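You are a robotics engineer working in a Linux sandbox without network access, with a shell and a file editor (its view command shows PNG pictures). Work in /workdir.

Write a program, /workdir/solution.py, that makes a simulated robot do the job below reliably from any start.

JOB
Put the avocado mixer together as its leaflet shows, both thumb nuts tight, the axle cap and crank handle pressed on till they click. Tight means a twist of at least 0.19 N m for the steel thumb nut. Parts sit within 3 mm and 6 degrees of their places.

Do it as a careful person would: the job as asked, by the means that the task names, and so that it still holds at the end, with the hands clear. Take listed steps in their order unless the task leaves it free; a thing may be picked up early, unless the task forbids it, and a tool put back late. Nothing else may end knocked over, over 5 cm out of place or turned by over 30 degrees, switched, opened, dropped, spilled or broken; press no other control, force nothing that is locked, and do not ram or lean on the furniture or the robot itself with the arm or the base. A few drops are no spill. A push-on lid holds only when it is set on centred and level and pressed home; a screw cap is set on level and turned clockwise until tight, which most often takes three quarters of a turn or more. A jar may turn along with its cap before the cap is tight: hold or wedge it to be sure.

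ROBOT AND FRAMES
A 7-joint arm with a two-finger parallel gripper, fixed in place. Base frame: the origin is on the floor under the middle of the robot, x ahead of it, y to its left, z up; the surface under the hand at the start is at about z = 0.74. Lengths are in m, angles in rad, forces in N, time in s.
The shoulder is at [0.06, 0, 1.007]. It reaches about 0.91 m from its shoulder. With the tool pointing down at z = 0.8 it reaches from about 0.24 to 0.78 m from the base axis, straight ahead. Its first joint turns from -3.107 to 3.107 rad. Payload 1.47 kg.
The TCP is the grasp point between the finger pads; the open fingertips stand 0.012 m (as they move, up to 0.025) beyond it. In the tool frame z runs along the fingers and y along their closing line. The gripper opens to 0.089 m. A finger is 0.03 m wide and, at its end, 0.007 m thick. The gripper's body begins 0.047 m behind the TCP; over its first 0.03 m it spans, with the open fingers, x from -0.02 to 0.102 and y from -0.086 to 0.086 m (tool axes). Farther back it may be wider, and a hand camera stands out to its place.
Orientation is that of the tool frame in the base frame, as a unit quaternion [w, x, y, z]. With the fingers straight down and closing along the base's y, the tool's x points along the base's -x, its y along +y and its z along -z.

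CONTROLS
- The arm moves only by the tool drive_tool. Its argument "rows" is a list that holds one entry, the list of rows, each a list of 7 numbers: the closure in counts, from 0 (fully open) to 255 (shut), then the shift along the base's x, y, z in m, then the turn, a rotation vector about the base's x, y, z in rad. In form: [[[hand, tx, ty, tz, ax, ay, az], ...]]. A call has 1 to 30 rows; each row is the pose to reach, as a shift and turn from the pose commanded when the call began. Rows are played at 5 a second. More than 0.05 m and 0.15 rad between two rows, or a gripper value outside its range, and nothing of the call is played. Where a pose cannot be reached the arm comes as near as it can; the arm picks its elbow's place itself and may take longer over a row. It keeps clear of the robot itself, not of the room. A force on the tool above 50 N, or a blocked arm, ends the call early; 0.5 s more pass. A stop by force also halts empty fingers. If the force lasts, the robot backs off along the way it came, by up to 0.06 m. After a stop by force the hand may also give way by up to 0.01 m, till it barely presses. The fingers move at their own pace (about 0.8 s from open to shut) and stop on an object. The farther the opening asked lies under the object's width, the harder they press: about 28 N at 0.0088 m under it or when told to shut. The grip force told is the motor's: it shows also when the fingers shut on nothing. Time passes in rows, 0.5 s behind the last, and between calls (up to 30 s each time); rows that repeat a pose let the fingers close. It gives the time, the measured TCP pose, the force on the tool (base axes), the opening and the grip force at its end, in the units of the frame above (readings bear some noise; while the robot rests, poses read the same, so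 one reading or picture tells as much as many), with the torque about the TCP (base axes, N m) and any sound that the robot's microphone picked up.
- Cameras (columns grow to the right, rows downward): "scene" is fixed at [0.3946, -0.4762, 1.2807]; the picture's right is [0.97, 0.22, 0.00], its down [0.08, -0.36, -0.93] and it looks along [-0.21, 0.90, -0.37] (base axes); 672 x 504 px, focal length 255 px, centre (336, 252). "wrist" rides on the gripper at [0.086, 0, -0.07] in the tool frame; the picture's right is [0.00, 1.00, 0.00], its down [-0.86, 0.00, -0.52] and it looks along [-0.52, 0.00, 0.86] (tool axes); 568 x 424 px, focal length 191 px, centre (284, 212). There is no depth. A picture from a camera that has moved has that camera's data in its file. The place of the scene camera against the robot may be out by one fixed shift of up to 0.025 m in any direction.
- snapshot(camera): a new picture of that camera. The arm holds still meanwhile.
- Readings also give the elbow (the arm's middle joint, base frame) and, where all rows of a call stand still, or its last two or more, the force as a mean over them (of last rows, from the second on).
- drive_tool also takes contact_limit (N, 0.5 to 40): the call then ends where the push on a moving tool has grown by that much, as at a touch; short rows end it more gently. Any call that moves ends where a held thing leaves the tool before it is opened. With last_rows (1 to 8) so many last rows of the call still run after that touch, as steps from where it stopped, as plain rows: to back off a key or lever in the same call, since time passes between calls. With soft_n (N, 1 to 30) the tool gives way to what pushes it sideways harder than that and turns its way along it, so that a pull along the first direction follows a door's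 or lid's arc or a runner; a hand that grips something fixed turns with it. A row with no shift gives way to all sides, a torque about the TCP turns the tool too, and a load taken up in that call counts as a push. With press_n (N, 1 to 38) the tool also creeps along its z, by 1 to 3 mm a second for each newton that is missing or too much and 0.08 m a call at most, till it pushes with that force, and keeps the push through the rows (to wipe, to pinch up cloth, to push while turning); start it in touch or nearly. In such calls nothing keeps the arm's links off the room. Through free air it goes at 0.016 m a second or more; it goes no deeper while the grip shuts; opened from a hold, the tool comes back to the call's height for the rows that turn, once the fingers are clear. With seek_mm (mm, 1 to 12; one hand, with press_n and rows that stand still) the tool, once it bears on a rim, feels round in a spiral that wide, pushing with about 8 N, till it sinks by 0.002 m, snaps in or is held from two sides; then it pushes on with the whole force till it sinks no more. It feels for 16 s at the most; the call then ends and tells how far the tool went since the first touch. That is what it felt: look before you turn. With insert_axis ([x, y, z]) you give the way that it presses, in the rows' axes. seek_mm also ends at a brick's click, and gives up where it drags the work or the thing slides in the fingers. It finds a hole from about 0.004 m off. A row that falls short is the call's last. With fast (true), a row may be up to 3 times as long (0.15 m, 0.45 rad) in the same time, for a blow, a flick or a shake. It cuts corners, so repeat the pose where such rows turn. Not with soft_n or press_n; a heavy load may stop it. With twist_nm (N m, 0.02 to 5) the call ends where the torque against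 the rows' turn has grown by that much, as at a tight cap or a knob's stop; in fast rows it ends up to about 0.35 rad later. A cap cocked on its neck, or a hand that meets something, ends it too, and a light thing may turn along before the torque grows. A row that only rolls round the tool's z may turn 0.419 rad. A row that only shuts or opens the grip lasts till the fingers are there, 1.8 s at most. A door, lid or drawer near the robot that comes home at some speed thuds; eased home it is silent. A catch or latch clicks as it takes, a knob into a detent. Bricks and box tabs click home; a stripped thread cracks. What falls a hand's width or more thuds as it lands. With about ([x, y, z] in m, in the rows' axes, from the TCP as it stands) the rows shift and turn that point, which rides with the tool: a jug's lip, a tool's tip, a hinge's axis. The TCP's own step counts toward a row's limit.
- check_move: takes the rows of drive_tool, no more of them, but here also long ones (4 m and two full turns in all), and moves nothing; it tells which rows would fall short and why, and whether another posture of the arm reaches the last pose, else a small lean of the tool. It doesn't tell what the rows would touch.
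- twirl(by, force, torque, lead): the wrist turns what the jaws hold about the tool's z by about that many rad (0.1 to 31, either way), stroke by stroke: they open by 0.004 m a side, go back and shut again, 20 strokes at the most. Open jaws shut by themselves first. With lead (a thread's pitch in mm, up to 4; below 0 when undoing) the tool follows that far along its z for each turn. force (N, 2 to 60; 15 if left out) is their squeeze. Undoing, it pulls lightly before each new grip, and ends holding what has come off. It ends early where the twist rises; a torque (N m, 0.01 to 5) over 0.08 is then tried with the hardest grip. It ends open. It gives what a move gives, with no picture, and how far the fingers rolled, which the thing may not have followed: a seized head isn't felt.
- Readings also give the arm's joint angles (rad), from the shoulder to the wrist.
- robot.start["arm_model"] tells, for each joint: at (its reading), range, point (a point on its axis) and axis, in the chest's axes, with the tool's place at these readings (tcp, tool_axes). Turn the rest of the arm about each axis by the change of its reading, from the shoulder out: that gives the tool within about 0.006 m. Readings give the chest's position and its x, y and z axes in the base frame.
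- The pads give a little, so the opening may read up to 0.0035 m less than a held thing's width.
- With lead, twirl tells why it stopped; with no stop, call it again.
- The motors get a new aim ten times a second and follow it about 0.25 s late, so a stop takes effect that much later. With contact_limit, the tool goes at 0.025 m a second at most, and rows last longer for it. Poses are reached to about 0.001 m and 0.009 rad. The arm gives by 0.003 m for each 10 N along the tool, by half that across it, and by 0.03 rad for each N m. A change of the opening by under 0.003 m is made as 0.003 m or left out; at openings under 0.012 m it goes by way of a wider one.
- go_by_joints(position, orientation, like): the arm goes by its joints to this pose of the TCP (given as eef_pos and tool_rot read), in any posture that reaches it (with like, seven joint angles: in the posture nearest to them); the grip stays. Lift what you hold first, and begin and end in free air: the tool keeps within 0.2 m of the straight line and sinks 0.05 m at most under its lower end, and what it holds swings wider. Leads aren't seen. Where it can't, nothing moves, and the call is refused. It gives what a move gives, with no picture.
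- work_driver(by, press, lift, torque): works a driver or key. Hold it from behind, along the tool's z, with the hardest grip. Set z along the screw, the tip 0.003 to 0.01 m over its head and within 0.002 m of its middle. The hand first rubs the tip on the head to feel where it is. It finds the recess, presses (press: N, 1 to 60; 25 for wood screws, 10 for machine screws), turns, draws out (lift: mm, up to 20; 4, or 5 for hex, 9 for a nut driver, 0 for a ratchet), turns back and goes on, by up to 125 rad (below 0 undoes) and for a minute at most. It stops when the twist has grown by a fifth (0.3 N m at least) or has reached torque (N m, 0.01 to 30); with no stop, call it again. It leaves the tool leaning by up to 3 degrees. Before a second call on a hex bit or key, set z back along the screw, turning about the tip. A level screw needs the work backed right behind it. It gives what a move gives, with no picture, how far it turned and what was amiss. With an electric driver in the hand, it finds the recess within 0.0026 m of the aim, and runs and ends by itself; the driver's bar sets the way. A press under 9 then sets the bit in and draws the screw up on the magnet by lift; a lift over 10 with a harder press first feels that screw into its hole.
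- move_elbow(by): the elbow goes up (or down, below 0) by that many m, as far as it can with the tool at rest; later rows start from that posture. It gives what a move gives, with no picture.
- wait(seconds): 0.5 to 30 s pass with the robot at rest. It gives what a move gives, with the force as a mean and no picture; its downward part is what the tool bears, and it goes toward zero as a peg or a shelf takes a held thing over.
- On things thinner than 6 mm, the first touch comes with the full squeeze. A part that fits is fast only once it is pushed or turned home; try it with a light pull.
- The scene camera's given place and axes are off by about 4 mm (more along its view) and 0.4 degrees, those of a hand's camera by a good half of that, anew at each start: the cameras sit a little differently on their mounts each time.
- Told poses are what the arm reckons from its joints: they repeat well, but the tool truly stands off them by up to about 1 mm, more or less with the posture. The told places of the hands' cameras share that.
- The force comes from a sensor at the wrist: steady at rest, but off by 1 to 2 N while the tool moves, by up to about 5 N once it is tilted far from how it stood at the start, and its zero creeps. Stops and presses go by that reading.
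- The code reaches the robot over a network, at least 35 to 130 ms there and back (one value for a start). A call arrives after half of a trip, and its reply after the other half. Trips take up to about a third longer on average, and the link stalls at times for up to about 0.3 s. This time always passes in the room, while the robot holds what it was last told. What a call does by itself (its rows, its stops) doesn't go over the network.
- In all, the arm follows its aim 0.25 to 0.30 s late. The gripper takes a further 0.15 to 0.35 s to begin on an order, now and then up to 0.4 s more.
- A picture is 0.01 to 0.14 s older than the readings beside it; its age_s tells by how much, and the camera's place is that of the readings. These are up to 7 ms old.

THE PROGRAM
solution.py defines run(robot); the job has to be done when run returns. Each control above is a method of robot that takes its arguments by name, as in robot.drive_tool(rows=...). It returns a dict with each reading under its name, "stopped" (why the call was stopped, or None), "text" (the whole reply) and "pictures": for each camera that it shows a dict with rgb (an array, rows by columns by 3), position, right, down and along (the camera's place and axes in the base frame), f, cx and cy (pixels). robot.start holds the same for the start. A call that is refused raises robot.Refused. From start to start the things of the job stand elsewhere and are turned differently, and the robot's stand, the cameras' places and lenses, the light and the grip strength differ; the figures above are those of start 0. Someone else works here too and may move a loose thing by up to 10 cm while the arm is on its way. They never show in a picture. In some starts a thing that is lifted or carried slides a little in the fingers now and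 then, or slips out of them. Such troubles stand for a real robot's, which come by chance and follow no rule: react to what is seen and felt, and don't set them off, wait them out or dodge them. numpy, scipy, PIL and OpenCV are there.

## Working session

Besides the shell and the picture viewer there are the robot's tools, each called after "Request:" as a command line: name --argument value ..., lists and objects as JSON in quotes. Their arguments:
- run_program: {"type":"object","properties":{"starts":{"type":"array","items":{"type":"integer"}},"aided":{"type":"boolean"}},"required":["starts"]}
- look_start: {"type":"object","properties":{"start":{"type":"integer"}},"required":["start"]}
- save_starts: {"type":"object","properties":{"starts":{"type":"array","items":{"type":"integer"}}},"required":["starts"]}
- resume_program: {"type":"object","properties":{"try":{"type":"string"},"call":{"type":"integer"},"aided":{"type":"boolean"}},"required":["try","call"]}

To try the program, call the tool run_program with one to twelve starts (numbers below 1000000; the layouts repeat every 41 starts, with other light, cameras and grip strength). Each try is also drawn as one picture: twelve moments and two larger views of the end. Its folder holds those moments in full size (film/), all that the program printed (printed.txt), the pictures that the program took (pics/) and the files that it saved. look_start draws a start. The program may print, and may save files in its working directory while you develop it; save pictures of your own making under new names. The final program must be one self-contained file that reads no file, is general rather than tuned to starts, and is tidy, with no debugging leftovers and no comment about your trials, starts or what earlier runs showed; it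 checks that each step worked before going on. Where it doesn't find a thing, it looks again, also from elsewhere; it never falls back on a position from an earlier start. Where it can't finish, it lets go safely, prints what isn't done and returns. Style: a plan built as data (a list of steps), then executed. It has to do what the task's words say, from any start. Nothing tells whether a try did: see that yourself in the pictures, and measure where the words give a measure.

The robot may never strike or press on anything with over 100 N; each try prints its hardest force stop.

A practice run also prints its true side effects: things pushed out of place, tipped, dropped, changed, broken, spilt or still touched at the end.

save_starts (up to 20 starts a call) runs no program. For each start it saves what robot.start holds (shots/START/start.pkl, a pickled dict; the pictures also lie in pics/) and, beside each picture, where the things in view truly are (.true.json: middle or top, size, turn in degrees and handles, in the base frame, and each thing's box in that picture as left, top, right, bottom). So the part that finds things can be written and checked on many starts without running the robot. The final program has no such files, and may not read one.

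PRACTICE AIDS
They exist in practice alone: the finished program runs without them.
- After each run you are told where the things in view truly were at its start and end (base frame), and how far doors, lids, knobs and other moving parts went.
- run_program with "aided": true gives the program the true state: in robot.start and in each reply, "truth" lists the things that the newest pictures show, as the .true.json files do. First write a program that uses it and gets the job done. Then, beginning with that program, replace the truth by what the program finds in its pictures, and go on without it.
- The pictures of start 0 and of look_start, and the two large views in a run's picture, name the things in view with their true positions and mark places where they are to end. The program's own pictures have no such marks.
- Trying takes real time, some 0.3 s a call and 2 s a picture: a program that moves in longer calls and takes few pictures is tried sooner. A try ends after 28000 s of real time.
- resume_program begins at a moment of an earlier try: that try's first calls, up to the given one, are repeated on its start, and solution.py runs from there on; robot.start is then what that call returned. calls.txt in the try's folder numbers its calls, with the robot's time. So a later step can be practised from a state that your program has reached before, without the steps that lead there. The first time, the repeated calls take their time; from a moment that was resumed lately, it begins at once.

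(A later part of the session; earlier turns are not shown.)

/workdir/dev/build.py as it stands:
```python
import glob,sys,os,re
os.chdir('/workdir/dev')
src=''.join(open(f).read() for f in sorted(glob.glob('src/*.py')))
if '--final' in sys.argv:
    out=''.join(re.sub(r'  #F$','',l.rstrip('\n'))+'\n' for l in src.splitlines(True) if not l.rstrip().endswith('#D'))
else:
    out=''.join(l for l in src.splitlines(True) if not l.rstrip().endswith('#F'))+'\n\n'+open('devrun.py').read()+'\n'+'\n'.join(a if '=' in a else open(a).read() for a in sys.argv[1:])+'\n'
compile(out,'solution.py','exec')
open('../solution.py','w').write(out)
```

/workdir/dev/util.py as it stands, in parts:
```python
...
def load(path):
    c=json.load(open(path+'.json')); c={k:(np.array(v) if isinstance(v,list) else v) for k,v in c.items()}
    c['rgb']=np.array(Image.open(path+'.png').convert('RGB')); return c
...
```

Request:
run_program --starts '[42,43,46,49,50,53,54,57,59,62,67,69]'

```text
start 42: the program ran to its end; ended at 1318 s after 740 calls; force stops 0; side effects: none; picture: runs/039_start42/film.png
truly, at the start (base frame, m): mixer stand middle [0.644, 0.439, 0.831], turned -97.0 degrees; mixer bowl middle [0.461, 0.562, 0.778], turned 47.0 degrees; splash guard middle [0.754, 0.16, 0.751], turned -43.0 degrees; mashing paddle middle [0.291, 0.442, 0.82], turned -45.0 degrees; gear deck middle [0.538, 0.249, 0.756], turned -36.0 degrees; top plate middle [0.454, 0.2, 0.758], turned -56.0 degrees; short axle middle [0.608, 0.077, 0.772], turned -48.0 degrees; crank axle middle [0.64, 0.042, 0.791], turned -48.0 degrees; brass bushing middle [0.594, 0.024, 0.749], turned 138.0 degrees; small gear middle [0.208, 0.338, 0.75], turned -107.0 degrees; double gear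 middle [0.298, 0.546, 0.758], turned 64.0 degrees; drive gear middle [0.15, 0.466, 0.758], turned -179.0 degrees; spacer sleeve middle [0.652, -0.02, 0.759], turned -43.0 degrees; spacer sleeve middle [0.6, -0.053, 0.759], turned -142.0 degrees; crank arm middle [0.254, 0.263, 0.755], turned -60.0 degrees; steel thumb nut middle [0.374, 0.152, 0.747], turned -92.0 degrees
truly, at the end (base frame, m): mixer stand middle [0.543, 0.394, 0.831], turned -53.0 degrees; mixer bowl middle [0.542, 0.395, 0.788], turned 133.0 degrees; splash guard middle [0.542, 0.394, 0.831], turned -22.0 degrees; mashing paddle middle [0.543, 0.395, 0.824], turned -50.0 degrees; gear deck middle [0.543, 0.394, 0.858], turned -53.0 degrees; top plate middle [0.543, 0.394, 0.905], turned -53.0 degrees; small gear middle [0.542, 0.394, 0.882], turned -50.0 degrees; double gear middle [0.562, 0.369, 0.882], turned -4.0 degrees; drive gear middle [0.581, 0.343, 0.882], turned 125.0 degrees; spacer sleeve middle [0.483, 0.474, 0.883], turned -90.0 degrees; crank arm middle [0.565, 0.365, 0.928], turned 125.0 degrees; steel thumb nut middle [0.603, 0.314, 0.914], turned 171.0 degrees; steel thumb nut middle [0.483, 0.474, 0.914], turned 22.0 degrees; axle cap middle [0.58, 0.344, 0.943], turned 177.0 degrees; crank handle middle [0.549, 0.388, 0.952], turned 37.0 degrees; plate rest middle [0.483, 0.22, 0.747], turned -56.0 degrees
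[bowl c90]   TROUBLE it has been moved
[gear deck c181]   TROUBLE it slipped out of the fingers
t=1318 calls=740 cpu=76 mem=281M
The mixer is put together.

start 43: the program ran to its end; ended at 1222 s after 723 calls; force stops 0; side effects: none; picture: runs/039_start43/film.png
truly, at the start (base frame, m): mixer stand middle [0.46, 0.435, 0.831], turned -46.0 degrees; mixer bowl middle [0.518, 0.66, 0.778], turned 71.0 degrees; splash guard middle [0.633, 0.279, 0.751], turned -45.0 degrees; mashing paddle middle [0.184, 0.548, 0.82], turned -45.0 degrees; gear deck middle [0.406, 0.329, 0.761], turned -41.0 degrees; top plate middle [0.357, 0.273, 0.758], turned -41.0 degrees; short axle middle [0.527, 0.221, 0.772], turned -26.0 degrees; crank axle middle [0.57, 0.2, 0.791], turned -26.0 degrees; brass bushing middle [0.708, 0.08, 0.749], turned -151.0 degrees; small gear middle [0.217, 0.69, 0.75], turned 158.0 degrees; double gear middle [0.131, 0.421, 0.758], turned -111.0 degrees; drive gear middle [0.287, 0.418, 0.757], turned 84.0 degrees; spacer sleeve middle [0.607, 0.04, 0.759], turned -81.0 degrees; spacer sleeve middle [0.742, 0.177, 0.759], turned -132.0 degrees; crank arm middle [0.049, 0.574, 0.749], turned -174.0 degrees; steel thumb nut middle [0.359, 0.178, 0.747], turned -60.0 degrees
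truly, at the end (base frame, m): mixer stand middle [0.46, 0.435, 0.831], turned -46.0 degrees; mixer bowl middle [0.46, 0.435, 0.788], turned -169.0 degrees; splash guard middle [0.461, 0.436, 0.831], turned -47.0 degrees; gear deck middle [0.46, 0.435, 0.858], turned -45.0 degrees; top plate middle [0.459, 0.435, 0.905], turned -46.0 degrees; double gear middle [0.483, 0.413, 0.882], turned 159.0 degrees; drive gear middle [0.504, 0.39, 0.882], turned -40.0 degrees; spacer sleeve middle [0.39, 0.506, 0.883], turned -20.0 degrees; crank arm middle [0.483, 0.408, 0.928], turned 138.0 degrees; steel thumb nut middle [0.53, 0.364, 0.914], turned -120.0 degrees; steel thumb nut middle [0.39, 0.506, 0.914], turned -147.0 degrees; axle cap middle [0.502, 0.39, 0.943], turned -135.0 degrees; crank handle middle [0.462, 0.426, 0.951], turned 150.0 degrees; plate rest middle [0.381, 0.301, 0.747], turned -41.0 degrees; axle holder middle [0.549, 0.21, 0.748], turned -26.0 degrees; peg board middle [0.189, 0.504, 0.754], turned -45.0 degrees
[top plate c326]   TROUBLE it slipped out of the fingers
[first nut c375]   TROUBLE it slipped out of the fingers
t=1222 calls=723 cpu=79 mem=275M
The mixer is put together.

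start 46: the program ran to its end; ended at 1333 s after 787 calls; force stops 0; side effects: none; picture: runs/039_start46/film.png
truly, at the start (base frame, m): mixer stand middle [0.504, 0.396, 0.831], turned -127.0 degrees; mixer bowl middle [0.486, 0.624, 0.778], turned -147.0 degrees; splash guard middle [0.579, 0.246, 0.751], turned 39.0 degrees; mashing paddle middle [0.22, 0.442, 0.82], turned -45.0 degrees; gear deck middle [0.413, 0.231, 0.761], turned -50.0 degrees; top plate middle [0.356, 0.183, 0.758], turned -50.0 degrees; short axle middle [0.582, 0.084, 0.772], turned -24.0 degrees; crank axle middle [0.626, 0.064, 0.791], turned -24.0 degrees; brass bushing middle [0.324, 0.114, 0.749], turned 69.0 degrees; small gear middle [0.119, 0.489, 0.75], turned 92.0 degrees; double gear middle [0.127, 0.326, 0.758], turned -118.0 degrees; drive gear middle [0.068, 0.391, 0.758], turned 10.0 degrees; spacer sleeve middle [0.816, 0.133, 0.759], turned 176.0 degrees; spacer sleeve middle [0.458, 0.058, 0.759], turned 102.0 degrees; crank arm middle [0.208, 0.274, 0.749], turned 34.0 degrees; steel thumb nut middle [0.607, -0.044, 0.747], turned -173.0 degrees
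truly, at the end (base frame, m): mixer stand middle [0.458, 0.4, 0.831], turned -89.0 degrees; mixer bowl middle [0.458, 0.401, 0.788], turned 168.0 degrees; splash guard middle [0.459, 0.401, 0.831], turned 84.0 degrees; gear deck middle [0.458, 0.4, 0.858], turned -89.0 degrees; top plate middle [0.458, 0.4, 0.905], turned -89.0 degrees; double gear middle [0.458, 0.368, 0.882], turned -147.0 degrees; drive gear middle [0.459, 0.337, 0.882], turned -29.0 degrees; crank arm middle [0.458, 0.363, 0.928], turned 90.0 degrees; steel thumb nut middle [0.456, 0.5, 0.914], turned -140.0 degrees; steel thumb nut middle [0.46, 0.3, 0.914], turned -56.0 degrees; axle cap middle [0.458, 0.337, 0.943], turned 92.0 degrees; crank handle middle [0.457, 0.391, 0.952], turned 72.0 degrees; plate rest middle [0.383, 0.206, 0.747], turned -50.0 degrees; peg board middle [0.224, 0.398, 0.754], turned -45.0 degrees; axle holder middle [0.604, 0.074, 0.748], turned -24.0 degrees
[splash guard c124]   TROUBLE the fingers did not close on it as they should
[top plate c377]   TROUBLE it slipped out of the fingers
[handle c687]   TROUBLE it slipped out of the fingers
[handle c703]   TROUBLE it slipped out of the fingers
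t=1333 calls=787 cpu=93 mem=296M
The mixer is put together.

start 49: the program ran to its end; ended at 1269 s after 763 calls; force stops 0; side effects: none; picture: runs/039_start49/film.png
truly, at the start (base frame, m): mixer stand middle [0.516, 0.315, 0.831], turned -47.0 degrees; mixer bowl middle [0.543, 0.578, 0.778], turned -29.0 degrees; splash guard middle [0.65, 0.163, 0.751], turned -49.0 degrees; mashing paddle middle [0.22, 0.442, 0.82], turned -45.0 degrees; gear deck middle [0.317, 0.141, 0.746], turned -47.0 degrees; top plate middle [0.374, 0.193, 0.758], turned -42.0 degrees; short axle middle [0.551, 0.078, 0.772], turned -17.0 degrees; crank axle middle [0.597, 0.064, 0.791], turned -17.0 degrees; brass bushing middle [0.708, 0.068, 0.749], turned -73.0 degrees; small gear middle [0.192, 0.27, 0.75], turned 68.0 degrees; double gear middle [0.352, 0.615, 0.758], turned -53.0 degrees; drive gear middle [0.289, 0.486, 0.758], turned -25.0 degrees; spacer sleeve middle [0.527, 0.022, 0.759], turned 103.0 degrees; spacer sleeve middle [0.745, -0.005, 0.759], turned 58.0 degrees; crank arm middle [0.132, 0.354, 0.749], turned 153.0 degrees; steel thumb nut middle [0.582, -0.092, 0.747], turned -97.0 degrees
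truly, at the end (base frame, m): mixer stand middle [0.516, 0.315, 0.831], turned -47.0 degrees; mixer bowl middle [0.516, 0.315, 0.788], turned -165.0 degrees; splash guard middle [0.516, 0.315, 0.831], turned -32.0 degrees; mashing paddle middle [0.516, 0.315, 0.824], turned -47.0 degrees; gear deck middle [0.517, 0.315, 0.858], turned -47.0 degrees; top plate middle [0.516, 0.316, 0.905], turned -47.0 degrees; brass bushing middle [0.517, 0.315, 0.863], turned -44.0 degrees; double gear middle [0.539, 0.292, 0.882], turned -130.0 degrees; drive gear middle [0.56, 0.269, 0.882], turned -48.0 degrees; spacer sleeve middle [0.448, 0.388, 0.883], turned 146.0 degrees; steel thumb nut middle [0.447, 0.388, 0.914], turned -139.0 degrees; axle cap middle [0.558, 0.269, 0.943], turned -118.0 degrees; crank handle middle [0.522, 0.308, 0.952], turned -52.0 degrees; plate rest middle [0.399, 0.219, 0.747], turned -42.0 degrees; axle holder middle [0.574, 0.071, 0.748], turned -17.0 degrees; peg board middle [0.224, 0.398, 0.754], turned -45.0 degrees
t=1269 calls=763 cpu=82 mem=283M
The mixer is put together.

start 50: the program ran to its end; ended at 1223 s after 725 calls; force stops 0; side effects: none; picture: runs/039_start50/film.png
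truly, at the start (base frame, m): mixer stand middle [0.415, 0.411, 0.831], turned -48.0 degrees; mixer bowl middle [0.307, 0.642, 0.778], turned 18.0 degrees; splash guard middle [0.538, 0.236, 0.751], turned -142.0 degrees; mashing paddle middle [0.114, 0.548, 0.82], turned -45.0 degrees; gear deck middle [0.295, 0.341, 0.761], turned -45.0 degrees; top plate middle [0.243, 0.288, 0.758], turned -45.0 degrees; short axle middle [0.408, 0.194, 0.772], turned -42.0 degrees; crank axle middle [0.444, 0.162, 0.791], turned -42.0 degrees; brass bushing middle [0.141, 0.281, 0.749], turned 168.0 degrees; small gear middle [0.143, 0.411, 0.76], turned -14.0 degrees; double gear middle [0.054, 0.386, 0.758], turned -42.0 degrees; drive gear middle [0.142, 0.666, 0.758], turned 170.0 degrees; spacer sleeve middle [0.606, 0.307, 0.759], turned 66.0 degrees; spacer sleeve middle [0.41, 0.06, 0.759], turned 104.0 degrees; crank arm middle [0.004, 0.482, 0.755], turned 111.0 degrees; steel thumb nut middle [0.477, -0.016, 0.747], turned 64.0 degrees
truly, at the end (base frame, m): mixer stand middle [0.415, 0.41, 0.831], turned -48.0 degrees; mixer bowl middle [0.415, 0.411, 0.788], turned 60.0 degrees; splash guard middle [0.415, 0.411, 0.831], turned -128.0 degrees; gear deck middle [0.415, 0.41, 0.858], turned -48.0 degrees; top plate middle [0.415, 0.41, 0.905], turned -48.0 degrees; brass bushing middle [0.415, 0.411, 0.863], turned 135.0 degrees; double gear middle [0.436, 0.387, 0.882], turned -136.0 degrees; drive gear middle [0.458, 0.363, 0.882], turned 131.0 degrees; crank arm middle [0.439, 0.383, 0.928], turned 131.0 degrees; steel thumb nut middle [0.482, 0.336, 0.914], turned 2.0 degrees; steel thumb nut middle [0.348, 0.485, 0.914], turned 61.0 degrees; axle cap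 middle [0.456, 0.363, 0.943], turned -40.0 degrees; crank handle middle [0.421, 0.403, 0.952], turned 129.0 degrees; axle holder middle [0.426, 0.178, 0.748], turned -42.0 degrees; plate rest middle [0.268, 0.314, 0.747], turned -45.0 degrees
[None c44]   TROUBLE the fingers did not close on it as they should
t=1223 calls=725 cpu=75 mem=277M
The mixer is put together.

start 53: the program ran to its end; ended at 1026 s after 625 calls; force stops 0; side effects: none; picture: runs/039_start53/film.png
truly, at the start (base frame, m): mixer stand middle [0.462, 0.34, 0.831], turned -48.0 degrees; mixer bowl middle [0.514, 0.575, 0.778], turned 43.0 degrees; splash guard middle [0.635, 0.219, 0.751], turned 129.0 degrees; mashing paddle middle [0.184, 0.477, 0.82], turned -45.0 degrees; gear deck middle [0.387, 0.26, 0.761], turned -45.0 degrees; top plate middle [0.335, 0.208, 0.758], turned -45.0 degrees; short axle middle [0.531, 0.128, 0.772], turned -32.0 degrees; crank axle middle [0.572, 0.102, 0.791], turned -32.0 degrees; brass bushing middle [0.194, 0.247, 0.749], turned 16.0 degrees; small gear middle [0.43, 0.528, 0.75], turned -76.0 degrees; double gear middle [0.363, 0.573, 0.758], turned -136.0 degrees; drive gear middle [0.297, 0.15, 0.758], turned -59.0 degrees; spacer sleeve middle [0.444, 0.06, 0.759], turned -13.0 degrees; spacer sleeve middle [0.474, 0.034, 0.759], turned -102.0 degrees; crank arm middle [0.153, 0.324, 0.755], turned 34.0 degrees; steel thumb nut middle [0.49, 0.086, 0.747], turned -145.0 degrees
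truly, at the end (base frame, m): mixer stand middle [0.462, 0.34, 0.831], turned -48.0 degrees; mixer bowl middle [0.461, 0.34, 0.788], turned -81.0 degrees; splash guard middle [0.461, 0.34, 0.831], turned 155.0 degrees; gear deck middle [0.461, 0.34, 0.858], turned -48.0 degrees; top plate middle [0.461, 0.34, 0.905], turned -49.0 degrees; short axle middle [0.482, 0.316, 0.88], turned 12.0 degrees; brass bushing middle [0.461, 0.34, 0.863], turned -2.0 degrees; double gear middle [0.482, 0.316, 0.882], turned 147.0 degrees; drive gear middle [0.503, 0.292, 0.882], turned -50.0 degrees; crank arm middle [0.485, 0.312, 0.928], turned 132.0 degrees; steel thumb nut middle [0.395, 0.415, 0.914], turned -147.0 degrees; steel thumb nut middle [0.528, 0.265, 0.914], turned 65.0 degrees; axle cap middle [0.502, 0.293, 0.943], turned 149.0 degrees; crank handle middle [0.466, 0.332, 0.952], turned 104.0 degrees; plate rest middle [0.361, 0.233, 0.747], turned -45.0 degrees; axle holder middle [0.551, 0.115, 0.748], turned -32.0 degrees
t=1026 calls=625 cpu=65 mem=291M
The mixer is put together.

start 54: the program ran to its end; ended at 1404 s after 756 calls; force stops 0; side effects: none; picture: runs/039_start54/film.png
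truly, at the start (base frame, m): mixer stand middle [0.62, 0.442, 0.831], turned -134.0 degrees; mixer bowl middle [0.382, 0.6, 0.778], turned -129.0 degrees; splash guard middle [0.82, 0.141, 0.751], turned 27.0 degrees; mashing paddle middle [0.269, 0.523, 0.82], turned -46.0 degrees; gear deck middle [0.501, 0.284, 0.761], turned -39.0 degrees; top plate middle [0.454, 0.226, 0.758], turned -39.0 degrees; short axle middle [0.617, 0.147, 0.772], turned -39.0 degrees; crank axle middle [0.654, 0.117, 0.791], turned -39.0 degrees; brass bushing middle [0.708, -0.074, 0.749], turned 127.0 degrees; small gear middle [0.367, 0.378, 0.75], turned 45.0 degrees; double gear middle [0.478, 0.508, 0.758], turned -45.0 degrees; drive gear middle [0.288, 0.294, 0.758], turned 147.0 degrees; spacer sleeve middle [0.663, 0.283, 0.759], turned 71.0 degrees; spacer sleeve middle [0.443, 0.15, 0.759], turned 45.0 degrees; crank arm middle [0.172, 0.426, 0.755], turned -36.0 degrees; steel thumb nut middle [0.76, 0.039, 0.747], turned 45.0 degrees
truly, at the end (base frame, m): mixer stand middle [0.562, 0.382, 0.831], turned -54.0 degrees; mixer bowl middle [0.561, 0.382, 0.788], turned 117.0 degrees; splash guard middle [0.561, 0.382, 0.831], turned 48.0 degrees; mashing paddle middle [0.561, 0.382, 0.824], turned -54.0 degrees; gear deck middle [0.561, 0.382, 0.858], turned -54.0 degrees; top plate middle [0.562, 0.382, 0.905], turned -54.0 degrees; small gear middle [0.562, 0.382, 0.882], turned -54.0 degrees; double gear middle [0.58, 0.356, 0.882], turned -24.0 degrees; drive gear middle [0.599, 0.33, 0.882], turned 64.0 degrees; spacer sleeve middle [0.62, 0.301, 0.883], turned -118.0 degrees; spacer sleeve middle [0.503, 0.463, 0.883], turned 81.0 degrees; crank arm middle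 [0.583, 0.352, 0.928], turned 125.0 degrees; steel thumb nut middle [0.62, 0.301, 0.914], turned -23.0 degrees; steel thumb nut middle [0.503, 0.463, 0.914], turned 107.0 degrees; axle cap middle [0.598, 0.331, 0.943], turned 144.0 degrees; crank handle middle [0.567, 0.374, 0.952], turned -70.0 degrees
t=1404 calls=756 cpu=102 mem=297M
The mixer is put together.

start 57: the program ran to its end; ended at 1339 s after 770 calls; force stops 0; side effects: none; picture: runs/039_start57/film.png
truly, at the start (base frame, m): mixer stand middle [0.064, 0.594, 0.831], turned 78.0 degrees; mixer bowl middle [-0.113, 0.739, 0.778], turned -108.0 degrees; splash guard middle [0.241, 0.527, 0.751], turned 8.0 degrees; mashing paddle middle [-0.207, 0.418, 0.82], turned 0.0 degrees; gear deck middle [0.08, 0.412, 0.761], turned -3.0 degrees; top plate middle [0.075, 0.338, 0.758], turned -3.0 degrees; short axle middle [0.248, 0.376, 0.772], turned -2.0 degrees; crank axle middle [0.296, 0.374, 0.791], turned -2.0 degrees; brass bushing middle [0.427, 0.325, 0.749], turned -78.0 degrees; small gear middle [-0.046, 0.408, 0.749], turned -99.0 degrees; double gear middle [-0.197, 0.28, 0.758], turned 63.0 degrees; drive gear middle [-0.183, 0.608, 0.758], turned 161.0 degrees; spacer sleeve middle [0.422, 0.547, 0.759], turned -38.0 degrees; spacer sleeve middle [0.424, 0.269, 0.759], turned -152.0 degrees; crank arm middle [-0.074, 0.524, 0.755], turned -72.0 degrees; steel thumb nut middle [0.234, 0.322, 0.747], turned 148.0 degrees
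truly, at the end (base frame, m): mixer stand middle [0.06, 0.571, 0.831], turned 48.0 degrees; mixer bowl middle [0.06, 0.572, 0.788], turned 137.0 degrees; splash guard middle [0.059, 0.572, 0.831], turned 27.0 degrees; mashing paddle middle [0.06, 0.572, 0.824], turned -128.0 degrees; gear deck middle [0.06, 0.572, 0.858], turned -132.0 degrees; top plate middle [0.06, 0.572, 0.905], turned -132.0 degrees; double gear middle [0.038, 0.549, 0.882], turned 50.0 degrees; drive gear middle [0.017, 0.524, 0.882], turned 111.0 degrees; spacer sleeve middle [-0.008, 0.498, 0.883], turned -4.0 degrees; spacer sleeve middle [0.127, 0.645, 0.883], turned -104.0 degrees; crank arm middle [0.033, 0.546, 0.928], turned 55.0 degrees; steel thumb nut middle [-0.007, 0.497, 0.914], turned 92.0 degrees; steel thumb nut middle [0.127, 0.645, 0.914], turned 165.0 degrees; axle cap middle [0.018, 0.524, 0.943], turned -126.0 degrees; crank handle middle [0.048, 0.568, 0.952], turned -26.0 degrees; plate rest middle [0.078, 0.374, 0.747], turned -3.0 degrees
t=1339 calls=770 cpu=87 mem=301M
The mixer is put together.

start 59: the program ran to its end; ended at 1185 s after 682 calls; force stops 0; side effects: none; picture: runs/039_start59/film.png
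truly, at the start (base frame, m): mixer stand middle [0.469, 0.417, 0.831], turned -45.0 degrees; mixer bowl middle [0.363, 0.64, 0.778], turned -17.0 degrees; splash guard middle [0.665, 0.267, 0.751], turned -59.0 degrees; mashing paddle middle [0.17, 0.531, 0.82], turned -55.0 degrees; gear deck middle [0.381, 0.342, 0.761], turned -44.0 degrees; top plate middle [0.33, 0.289, 0.758], turned -44.0 degrees; short axle middle [0.562, 0.196, 0.772], turned -38.0 degrees; crank axle middle [0.6, 0.166, 0.791], turned -38.0 degrees; brass bushing middle [0.653, 0.1, 0.749], turned 36.0 degrees; small gear middle [0.215, 0.329, 0.75], turned 8.0 degrees; double gear middle [0.481, 0.546, 0.758], turned -143.0 degrees; drive gear middle [0.587, 0.458, 0.758], turned 146.0 degrees; spacer sleeve middle [0.297, 0.244, 0.759], turned 33.0 degrees; spacer sleeve middle [0.678, 0.057, 0.759], turned -27.0 degrees; crank arm middle [0.257, 0.709, 0.755], turned 44.0 degrees; steel thumb nut middle [0.745, 0.179, 0.747], turned -41.0 degrees
truly, at the end (base frame, m): mixer stand middle [0.469, 0.417, 0.831], turned -45.0 degrees; mixer bowl middle [0.469, 0.417, 0.788], turned 43.0 degrees; splash guard middle [0.47, 0.418, 0.831], turned -42.0 degrees; mashing paddle middle [0.469, 0.418, 0.824], turned -45.0 degrees; gear deck middle [0.469, 0.418, 0.858], turned -45.0 degrees; top plate middle [0.469, 0.417, 0.905], turned -45.0 degrees; double gear middle [0.491, 0.395, 0.882], turned 127.0 degrees; drive gear middle [0.514, 0.372, 0.882], turned 134.0 degrees; crank arm middle [0.494, 0.391, 0.928], turned 135.0 degrees; steel thumb nut middle [0.539, 0.346, 0.914], turned -9.0 degrees; steel thumb nut middle [0.398, 0.488, 0.914], turned -173.0 degrees; axle cap middle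 [0.513, 0.372, 0.943], turned 166.0 degrees; crank handle middle [0.475, 0.41, 0.952], turned 127.0 degrees; plate rest middle [0.355, 0.315, 0.747], turned -44.0 degrees; axle holder middle [0.581, 0.181, 0.748], turned -38.0 degrees; peg board middle [0.167, 0.486, 0.754], turned -55.0 degrees
t=1184 calls=682 cpu=77 mem=283M
The mixer is put together.

start 62: the program ran to its end; ended at 1305 s after 787 calls; force stops 0; side effects: none; picture: runs/039_start62/film.png
truly, at the start (base frame, m): mixer stand middle [0.602, 0.385, 0.831], turned -120.0 degrees; mixer bowl middle [0.412, 0.492, 0.778], turned -88.0 degrees; splash guard middle [0.688, 0.143, 0.751], turned -45.0 degrees; mashing paddle middle [0.265, 0.398, 0.82], turned -42.0 degrees; gear deck middle [0.495, 0.222, 0.761], turned -56.0 degrees; top plate middle [0.433, 0.181, 0.758], turned -56.0 degrees; short axle middle [0.63, 0.065, 0.772], turned -49.0 degrees; crank axle middle [0.662, 0.029, 0.791], turned -49.0 degrees; brass bushing middle [0.513, -0.03, 0.749], turned -94.0 degrees; small gear middle [0.174, 0.444, 0.75], turned 41.0 degrees; double gear middle [0.372, 0.364, 0.759], turned 54.0 degrees; drive gear middle [0.169, 0.37, 0.768], turned 136.0 degrees; spacer sleeve middle [0.675, -0.101, 0.759], turned -9.0 degrees; spacer sleeve middle [0.668, -0.159, 0.759], turned -21.0 degrees; crank arm middle [0.255, 0.223, 0.755], turned -7.0 degrees; steel thumb nut middle [0.752, 0.059, 0.747], turned -66.0 degrees
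truly, at the end (base frame, m): mixer stand middle [0.559, 0.338, 0.831], turned -72.0 degrees; mixer bowl middle [0.559, 0.339, 0.788], turned -69.0 degrees; splash guard middle [0.559, 0.339, 0.831], turned -26.0 degrees; gear deck middle [0.559, 0.338, 0.858], turned -72.0 degrees; top plate middle [0.559, 0.339, 0.905], turned -72.0 degrees; double gear middle [0.569, 0.308, 0.882], turned 86.0 degrees; drive gear middle [0.578, 0.278, 0.882], turned 164.0 degrees; crank arm middle [0.571, 0.305, 0.928], turned 104.0 degrees; steel thumb nut middle [0.589, 0.243, 0.914], turned 27.0 degrees; steel thumb nut middle [0.529, 0.434, 0.914], turned 166.0 degrees; axle cap middle [0.577, 0.28, 0.943], turned 73.0 degrees; crank handle middle [0.564, 0.331, 0.951], turned -54.0 degrees; plate rest middle [0.463, 0.201, 0.747], turned -56.0 degrees; peg board middle [0.272, 0.354, 0.754], turned -42.0 degrees; axle holder middle [0.646, 0.048, 0.748], turned -49.0 degrees
[small gear c327]   TROUBLE it does not sit in its place
t=1304 calls=787 cpu=78 mem=277M
The mixer is put together.

start 67: the program ran to its end; ended at 1398 s after 805 calls; force stops 0; side effects: none; picture: runs/039_start67/film.png
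truly, at the start (base frame, m): mixer stand middle [0.656, -0.101, 0.831], turned 167.0 degrees; mixer bowl middle [0.521, 0.074, 0.778], turned -91.0 degrees; splash guard middle [0.559, -0.27, 0.751], turned 178.0 degrees; mashing paddle middle [0.396, 0.189, 0.82], turned -93.0 degrees; gear deck middle [0.416, -0.125, 0.761], turned -84.0 degrees; top plate middle [0.342, -0.133, 0.758], turned -84.0 degrees; short axle middle [0.444, -0.297, 0.772], turned -111.0 degrees; crank axle middle [0.427, -0.342, 0.791], turned -111.0 degrees; brass bushing middle [0.374, -0.434, 0.749], turned 113.0 degrees; small gear middle [0.671, 0.063, 0.75], turned 143.0 degrees; double gear middle [0.256, 0.17, 0.758], turned 11.0 degrees; drive gear middle [0.26, -0.136, 0.758], turned -29.0 degrees; spacer sleeve middle [0.361, -0.287, 0.759], turned 39.0 degrees; spacer sleeve middle [0.3, -0.486, 0.759], turned -77.0 degrees; crank arm middle [0.507, 0.189, 0.755], turned -151.0 degrees; steel thumb nut middle [0.321, -0.35, 0.747], turned -108.0 degrees
truly, at the end (base frame, m): mixer stand middle [0.599, -0.097, 0.831], turned 164.0 degrees; mixer bowl middle [0.599, -0.097, 0.788], turned -105.0 degrees; splash guard middle [0.598, -0.098, 0.831], turned -144.0 degrees; mashing paddle middle [0.599, -0.097, 0.824], turned 174.0 degrees; gear deck middle [0.598, -0.098, 0.858], turned 164.0 degrees; top plate middle [0.598, -0.098, 0.905], turned 164.0 degrees; double gear middle [0.568, -0.089, 0.882], turned -50.0 degrees; drive gear middle [0.537, -0.081, 0.882], turned -14.0 degrees; spacer sleeve middle [0.695, -0.125, 0.883], turned 68.0 degrees; spacer sleeve middle [0.503, -0.071, 0.883], turned -36.0 degrees; crank arm middle [0.562, -0.087, 0.928], turned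 -14.0 degrees; steel thumb nut middle [0.502, -0.07, 0.914], turned -96.0 degrees; steel thumb nut middle [0.695, -0.124, 0.914], turned 42.0 degrees; axle cap middle [0.537, -0.08, 0.943], turned 88.0 degrees; crank handle middle [0.588, -0.094, 0.953], turned 105.0 degrees; plate rest middle [0.378, -0.129, 0.747], turned -84.0 degrees
[bushing c198]   TROUBLE it slipped out of the fingers
[first nut c463]   TROUBLE it slipped out of the fingers
t=1398 calls=805 cpu=104 mem=294M
The mixer is put together.

start 69: the program ran to its end; ended at 1207 s after 713 calls; force stops 0; side effects: none; picture: runs/039_start69/film.png
truly, at the start (base frame, m): mixer stand middle [0.491, 0.448, 0.831], turned -42.0 degrees; mixer bowl middle [0.385, 0.703, 0.778], turned 61.0 degrees; splash guard middle [0.654, 0.312, 0.751], turned -48.0 degrees; mashing paddle middle [0.22, 0.583, 0.82], turned -45.0 degrees; gear deck middle [0.422, 0.354, 0.761], turned -42.0 degrees; top plate middle [0.372, 0.299, 0.758], turned -42.0 degrees; short axle middle [0.556, 0.262, 0.772], turned -46.0 degrees; crank axle middle [0.59, 0.228, 0.791], turned -46.0 degrees; brass bushing middle [0.534, 0.119, 0.749], turned 27.0 degrees; small gear middle [0.178, 0.456, 0.75], turned -29.0 degrees; double gear middle [0.08, 0.549, 0.758], turned 42.0 degrees; drive gear middle [0.128, 0.494, 0.758], turned 86.0 degrees; spacer sleeve middle [0.733, 0.359, 0.759], turned 133.0 degrees; spacer sleeve middle [0.825, 0.241, 0.759], turned 158.0 degrees; crank arm middle [0.221, 0.392, 0.755], turned 16.0 degrees; steel thumb nut middle [0.459, 0.172, 0.747], turned 76.0 degrees
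truly, at the end (base frame, m): mixer stand middle [0.491, 0.448, 0.831], turned -42.0 degrees; mixer bowl middle [0.491, 0.448, 0.788], turned -100.0 degrees; splash guard middle [0.491, 0.449, 0.831], turned -30.0 degrees; mashing paddle middle [0.49, 0.448, 0.824], turned -40.0 degrees; gear deck middle [0.491, 0.448, 0.858], turned -42.0 degrees; top plate middle [0.491, 0.449, 0.905], turned -42.0 degrees; small gear middle [0.491, 0.448, 0.882], turned -100.0 degrees; double gear middle [0.514, 0.427, 0.882], turned -61.0 degrees; drive gear middle [0.538, 0.406, 0.882], turned 81.0 degrees; spacer sleeve middle [0.565, 0.382, 0.883], turned 75.0 degrees; crank arm middle [0.516, 0.422, 0.928], turned 141.0 degrees; steel thumb nut middle [0.565, 0.381, 0.914], turned 40.0 degrees; axle cap middle [0.537, 0.406, 0.943], turned 71.0 degrees; crank handle middle [0.495, 0.439, 0.952], turned -53.0 degrees; plate rest middle [0.396, 0.326, 0.747], turned -42.0 degrees; axle holder middle [0.573, 0.245, 0.748], turned -46.0 degrees
t=1206 calls=713 cpu=66 mem=278M
The mixer is put together.
```

View /workdir/runs/039_start57/film.png

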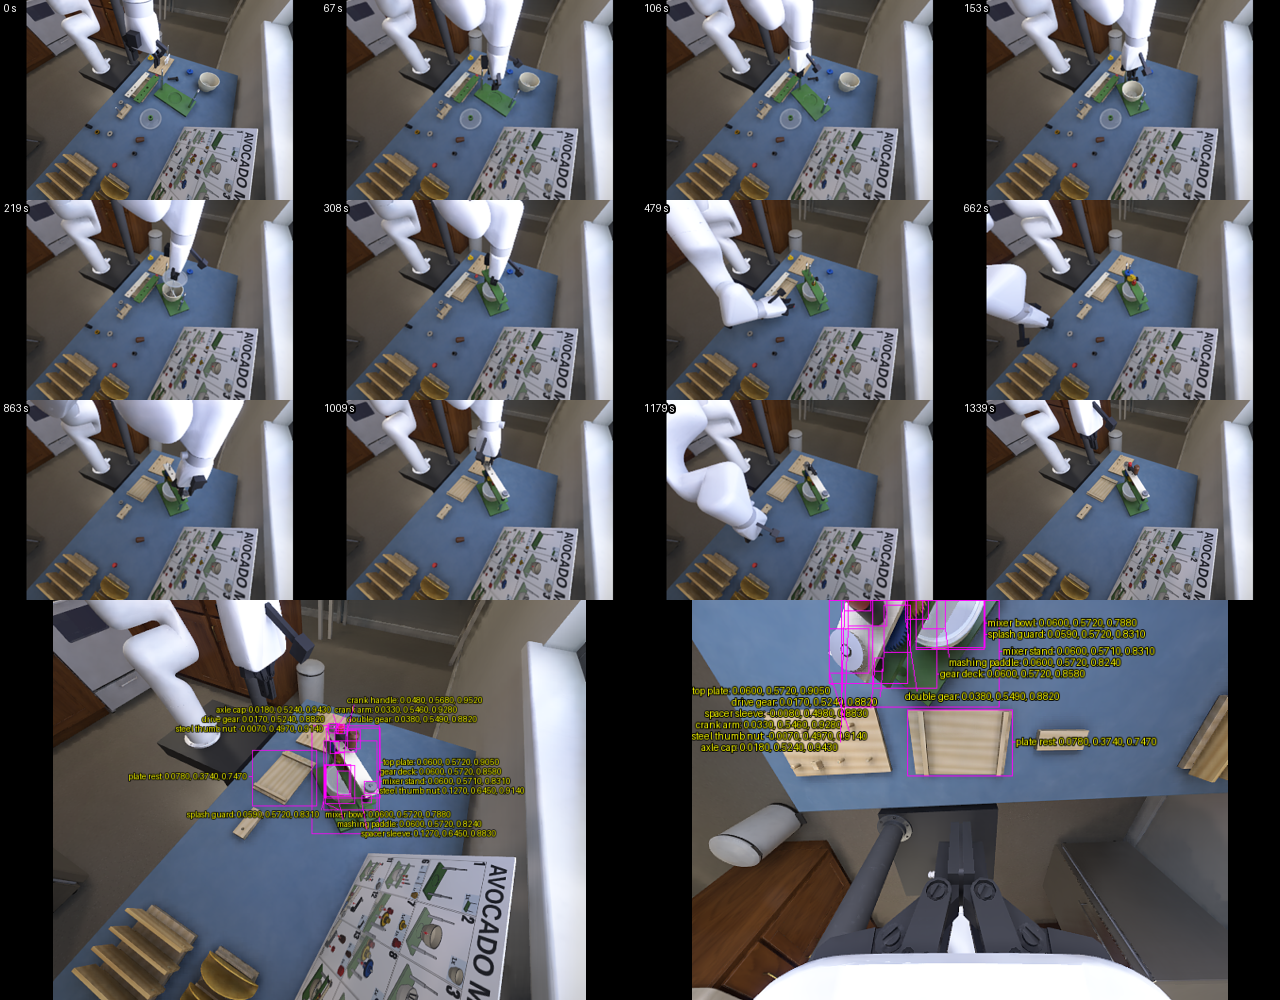

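```bash
cd /workdir/dev; ls ../runs/039_start57 ../runs/039_start57/film; python -c "
import json;d=json.load(open('/workdir/shots/0/pics/000_scene.true.json'));print(str(d)[:900])"; grep -n "seated?\|tighten\|clicked" ../runs/039_start57/log.txt | tail -12 | cut -c1-150
```

```text
../runs/039_start57:
calls.txt
film
film.png
log.txt
maps.npz
pics
printed.txt
shots.pkl
solution.py
state0.pkl
state1.pkl
state10.pkl
state11.pkl
state12.pkl
state13.pkl
state14.pkl
state15.pkl
state16.pkl
state17.pkl
state2.pkl
state3.pkl
state4.pkl
state5.pkl
state6.pkl
state7.pkl
state8.pkl
state9.pkl

../runs/039_start57/film:
00_0s.png
01_67s.png
02_106s.png
03_153s.png
04_219s.png
05_308s.png
06_479s.png
07_662s.png
08_863s.png
09_1009s.png
10_1179s.png
11_1339s.png
{'time_s': 0.0, 'things': [{'name': 'mixer stand', 'centre': [0.415, 0.445, 0.831], 'size': [0.232, 0.12, 0.182], 'yaw': -59.0, 'tilt': 0, 'foot_top_z': [0.74, 0.922], 'box': [369, 243, 424, 312]}, {'name': 'mixer bowl', 'centre': [0.3, 0.689, 0.778], 'size': [0.116, 0.116, 0.076], 'yaw': 84.0, 'tilt': 0, 'foot_top_z': [0.74, 0.816], 'box': [361, 247, 384, 269]}, {'name': 'splash guard', 'centre': [0.546, 0.288, 0.751], 'size': [0.12, 0.12, 0.023], 'yaw': -46.0, 'tilt': 0, 'foot_top_z': [0.74, 0.763], 'box': [415, 309, 452, 332]}, {'name': 'mashing paddle', 'centre': [0.108, 0.57, 0.82], 'size': [0.092, 0.016, 0.14], 'yaw': -39.0, 'tilt': 0, 'foot_top_z': [0.75, 0.89], 'box': [322, 242, 335, 272]}, {'name': 'gear deck', 'centre': [0.331, 0.338, 0.761], 'size': [0.228, 0.044, 0.012], 'yaw': -46.0, 'tilt': 0, 'foot_top_z': [0.755, 0.767], 'box': [349, 285, 397, 320]}, {'name': 'top plate',
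138:   seated? 0.36 0.35 [-0.1 -0.1 -1.3] [ 0.  -0.1  0.9] tilt 0.3
168:   seated? 0.66 0.66 [ 0.   0.9 -1.2] [-0.  1.  0.] tilt 0.6
193:   seated? 0.46 0.45 [-0.5  0.  -1. ] [-0.4  1.1  2.3] tilt 1.5
206:   seated? 0.38 0.38 [ 0.3 -0.2  1.9] [ 0.3 -0.2  2.1] tilt 0.4
220:   seated? 0.58 0.60 [-0.3  0.2 -1.2] [-0.2  0.1 -0.1] tilt 0.3
234:   seated? 0.49 0.49 [-0.2 -0.2  0.1] [-0.1 -0.1  0.6] tilt 0.4
251:   seated? 0.84 0.84 [-0.3  0.6  0.1] [-0.3  0.6  0.1] tilt 0.2
274:   tighten -0.01 [0.18 0.2  0.12 0.14 0.32 0.32 0.23 0.13]
312:   tighten -0.01 [0.19 0.27 0.37 0.25 0.16 0.02 0.27 0.27]
325:   seated? 0.68 0.66 [ 0.2  0.5 -0.3] [ 0.2  0.6 -0.2] tilt 1.3
351:   press 28 gap -5.0 [ 2.3  1.7 24. ] clicked
378:   press 28 gap 0.2 [-0.  -4.9 25.6] clicked
```

```bash
cd /workdir/dev; python build.py --final; cp ../solution.py /tmp/final_before.py; awk 'length>120' ../solution.py | wc -l; awk 'length>130' ../solution.py | wc -l;  python -c "import black" ; python -c "import yapf"; python -c "import autopep8"; for f in src/*.py; do grep -v '#D$' $f | awk -v f=$(basename $f .py) 'length>125 {print f": "$0}'; done | cut -c1-170; head -5 ../runs/039_start57/calls.txt | cut -c1-200
```

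```text
62
21
25_parts:         Part("paddle", "steel", paddle, HALF, [Grip((120, 137), 8.66, FLATS), Grip((85, 105), 9.6, doubt=4)], ((92, 0), (0, 0)),
25_parts:         Part("crank axle", "steel", crank_axle, HEX, [Grip((60, 80), 8.66, FLATS), Grip((55, 75), 9.5, doubt=4)], leaning(90, 0),
35_finder:     """A sharper likeness for near views, in which a round part's colour ends at its outline. Parts hardly come upside down."""
35_finder:         pose = slide(part.shape, [pose], views, np.vstack([grid(6 * MM, 3 * MM) + x * MM * pose.R[:, 0] for x in range(-100, 101, 10)]), others)
50_bench:             found += matches(part, self.past_mixer(views) if low else views, centre, reach, dict(levels), self.screens(part), spots)
50_bench:             if score > 0.05 and all(np.linalg.norm(flat(place.p - spot)) > 0.02 for guest, place in places for spot in guest.absent):
50_bench:                 options.append((score * np.mean([standing_fit(guest, place, views) for guest, place in places]), pose, places))
55_pilot:             clear = [pose.p[2] + relief.depth(relief.wide, np.vstack([pose(skin), forearm_skin(pose)])) + 12 * MM for pose in poses()]
60_eye:             within_reach(self.raised(pointing_down(at_height(SHOULDER + r * heading(az), SURVEY_HEIGHT), az + roll * DEG), relief))
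60_eye:         self.correction = calibrate([(stand.shape, pose, np.array([4, 4, 0.01, 0.01, 0.01, 2]))], best_views(self.overview, pose.p, 5))
60_eye:         stand.pose = refine(stand.shape, upright(at_height(pose.p, TABLE), pose.yaw), best_views(self.overview, pose.p, 5), ON_TABLE)
60_eye:                 views = self.shoot_from(within_reach(self.raised(pointing_down(bar.middle + 0.06 * UP, outward + roll * DEG), relief))
60_eye:                     things = [(stand.shape, stand.pose, np.array(ON_TABLE)), (bar.shape, bar.pose, np.array([3, 3, 3, 2, 2, 2]))]
60_eye:             part.pose = measure(part, slide(part.shape, turns, views, grid(12 * MM, 1 * MM), others), views, others, [part.pose.p[2]])
60_eye:             poses = [measure(part, pose, views, others, [TABLE, *part.ledges]) for pose in (*rough, settle(part, part.pose, views, others))]
60_eye:         rivals = [rival for rival in self.bench.parts.values() if rival.colour == part.colour and rival.shape is not part.shape
60_eye:         """Whether a new picture shows the part where it was measured. A place that was doubted and then measured again holds."""
60_eye:         options = [(1.1 * kept, believed)] + [(fit(pose), pose) for pose in slid] + [(fit(pose) / 1.08, pose) for pose in turned]
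60_eye:             pose = max([pose] + [refine(stand.shape, other, views, ON_TABLE) for other in poses], key=lambda p: self.stand_fit(p, views))
60_eye:                 part.pose = refine(part.shape, start, views, spread, bench.screens(part), pivot=np.zeros(3), reaches=(3, 2, 1.5, 1.5))
60_eye:         """Whether the views show a part on its seat, or at most that much short of it. Otherwise it is noted where they show it."""
60_eye:         starts = [slide(part.shape, [seat], views, np.arange(*heights)[:, None] * MM * UP, others) for heights in ((-4, 3), (3, 80))]
70_grasp:     """A tool pose in a part's frame, and the middle of the contact there. Grasps of one kind differ only in their direction."""
70_grasp:             tool = pointing_down(np.zeros(3), closing + 90 * DEG, pitch).turned(grip.wall * DEG * unit(np.cross(UP, [*grip.at, 0])))
70_grasp:     points = np.vstack([grasp.tool(finger_skin(grasp.width + 4 * MM))] + [fingers + part.pose.R[2] * h * MM for h in (5, 11, 18, 26, 35)])
70_grasp:     strain = float(ramp(stretch(tool.shifted(UP * lift)), ARM_REACH - 0.02, ARM_REACH) + 2 * ramp(standoff(tool), 0.24, ARM_NEAR)
70_grasp:                 known[grasp.kind] = cheapest(places(grasp), lambda there: (awkwardness(there, skin, relief, lift), there), 30)
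70_grasp:         """A plan to bring a part straight down on its seat, turned any way that its symmetry allows; a fallen shaft, any way at all."""
70_grasp:         return self.plan(part, part.grips, pitches, lambda grasp: [(0, turned @ grasp.tool) for turned in seats], lift, not period)[1]
70_grasp:             return [(cost + askew(tool @ grasp.tool.inverse()), tool) for cost, tool in self.rests_on(part, grasp, spots, rest)]
70_grasp:         places = [(cost + np.hypot(*rest) / 20, tool) for rest in part.rests for cost, tool in self.rests_on(part, grasp, spots, rest)]
70_grasp:     return cheapest(options, lambda tool: (awkwardness(tool, skin, relief, 0.065) if reachable(tool.shifted(shift + UP * 0.065))
80_skills:         """The parts that will be hard to get at once the mixer has grown: small ones far behind it, and bars close beside it."""
80_skills:         """Picks a part up for its step, first setting it upright or nearer if need be. Returns the turn that it will have on its seat."""
80_skills:         """Takes the part in the fingers over its seat and lowers it. Returns how high it is left, or None if it met nothing."""
80_skills:         """Sets the part down anew at these (turn, shift) offsets till it drops by that much. Without any, the arm feels round by itself."""
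80_skills:             if self.sits(part, part.seat or stand.pose.inverse() @ self.seat_for(step)[0], step.short * MM) and not step.finish:
80_skills:         """Frees the hand after a trouble: a part that is still held is set down on a bare spot, or else where it came from."""
1 0.9 s drive_tool
2 3.4 s drive_tool
3 3.5 s snapshot
4 4.4 s drive_tool
5 4.5 s snapshotTraceback (most recent call last):
  File "<string>", line 1, in <module>
    import black
ModuleNotFoundError: No module named 'black'
Traceback (most recent call last):
  File "<string>", line 1, in <module>
    import yapf
ModuleNotFoundError: No module named 'yapf'
Traceback (most recent call last):
  File "<string>", line 1, in <module>
    import autopep8
ModuleNotFoundError: No module named 'autopep8'
```

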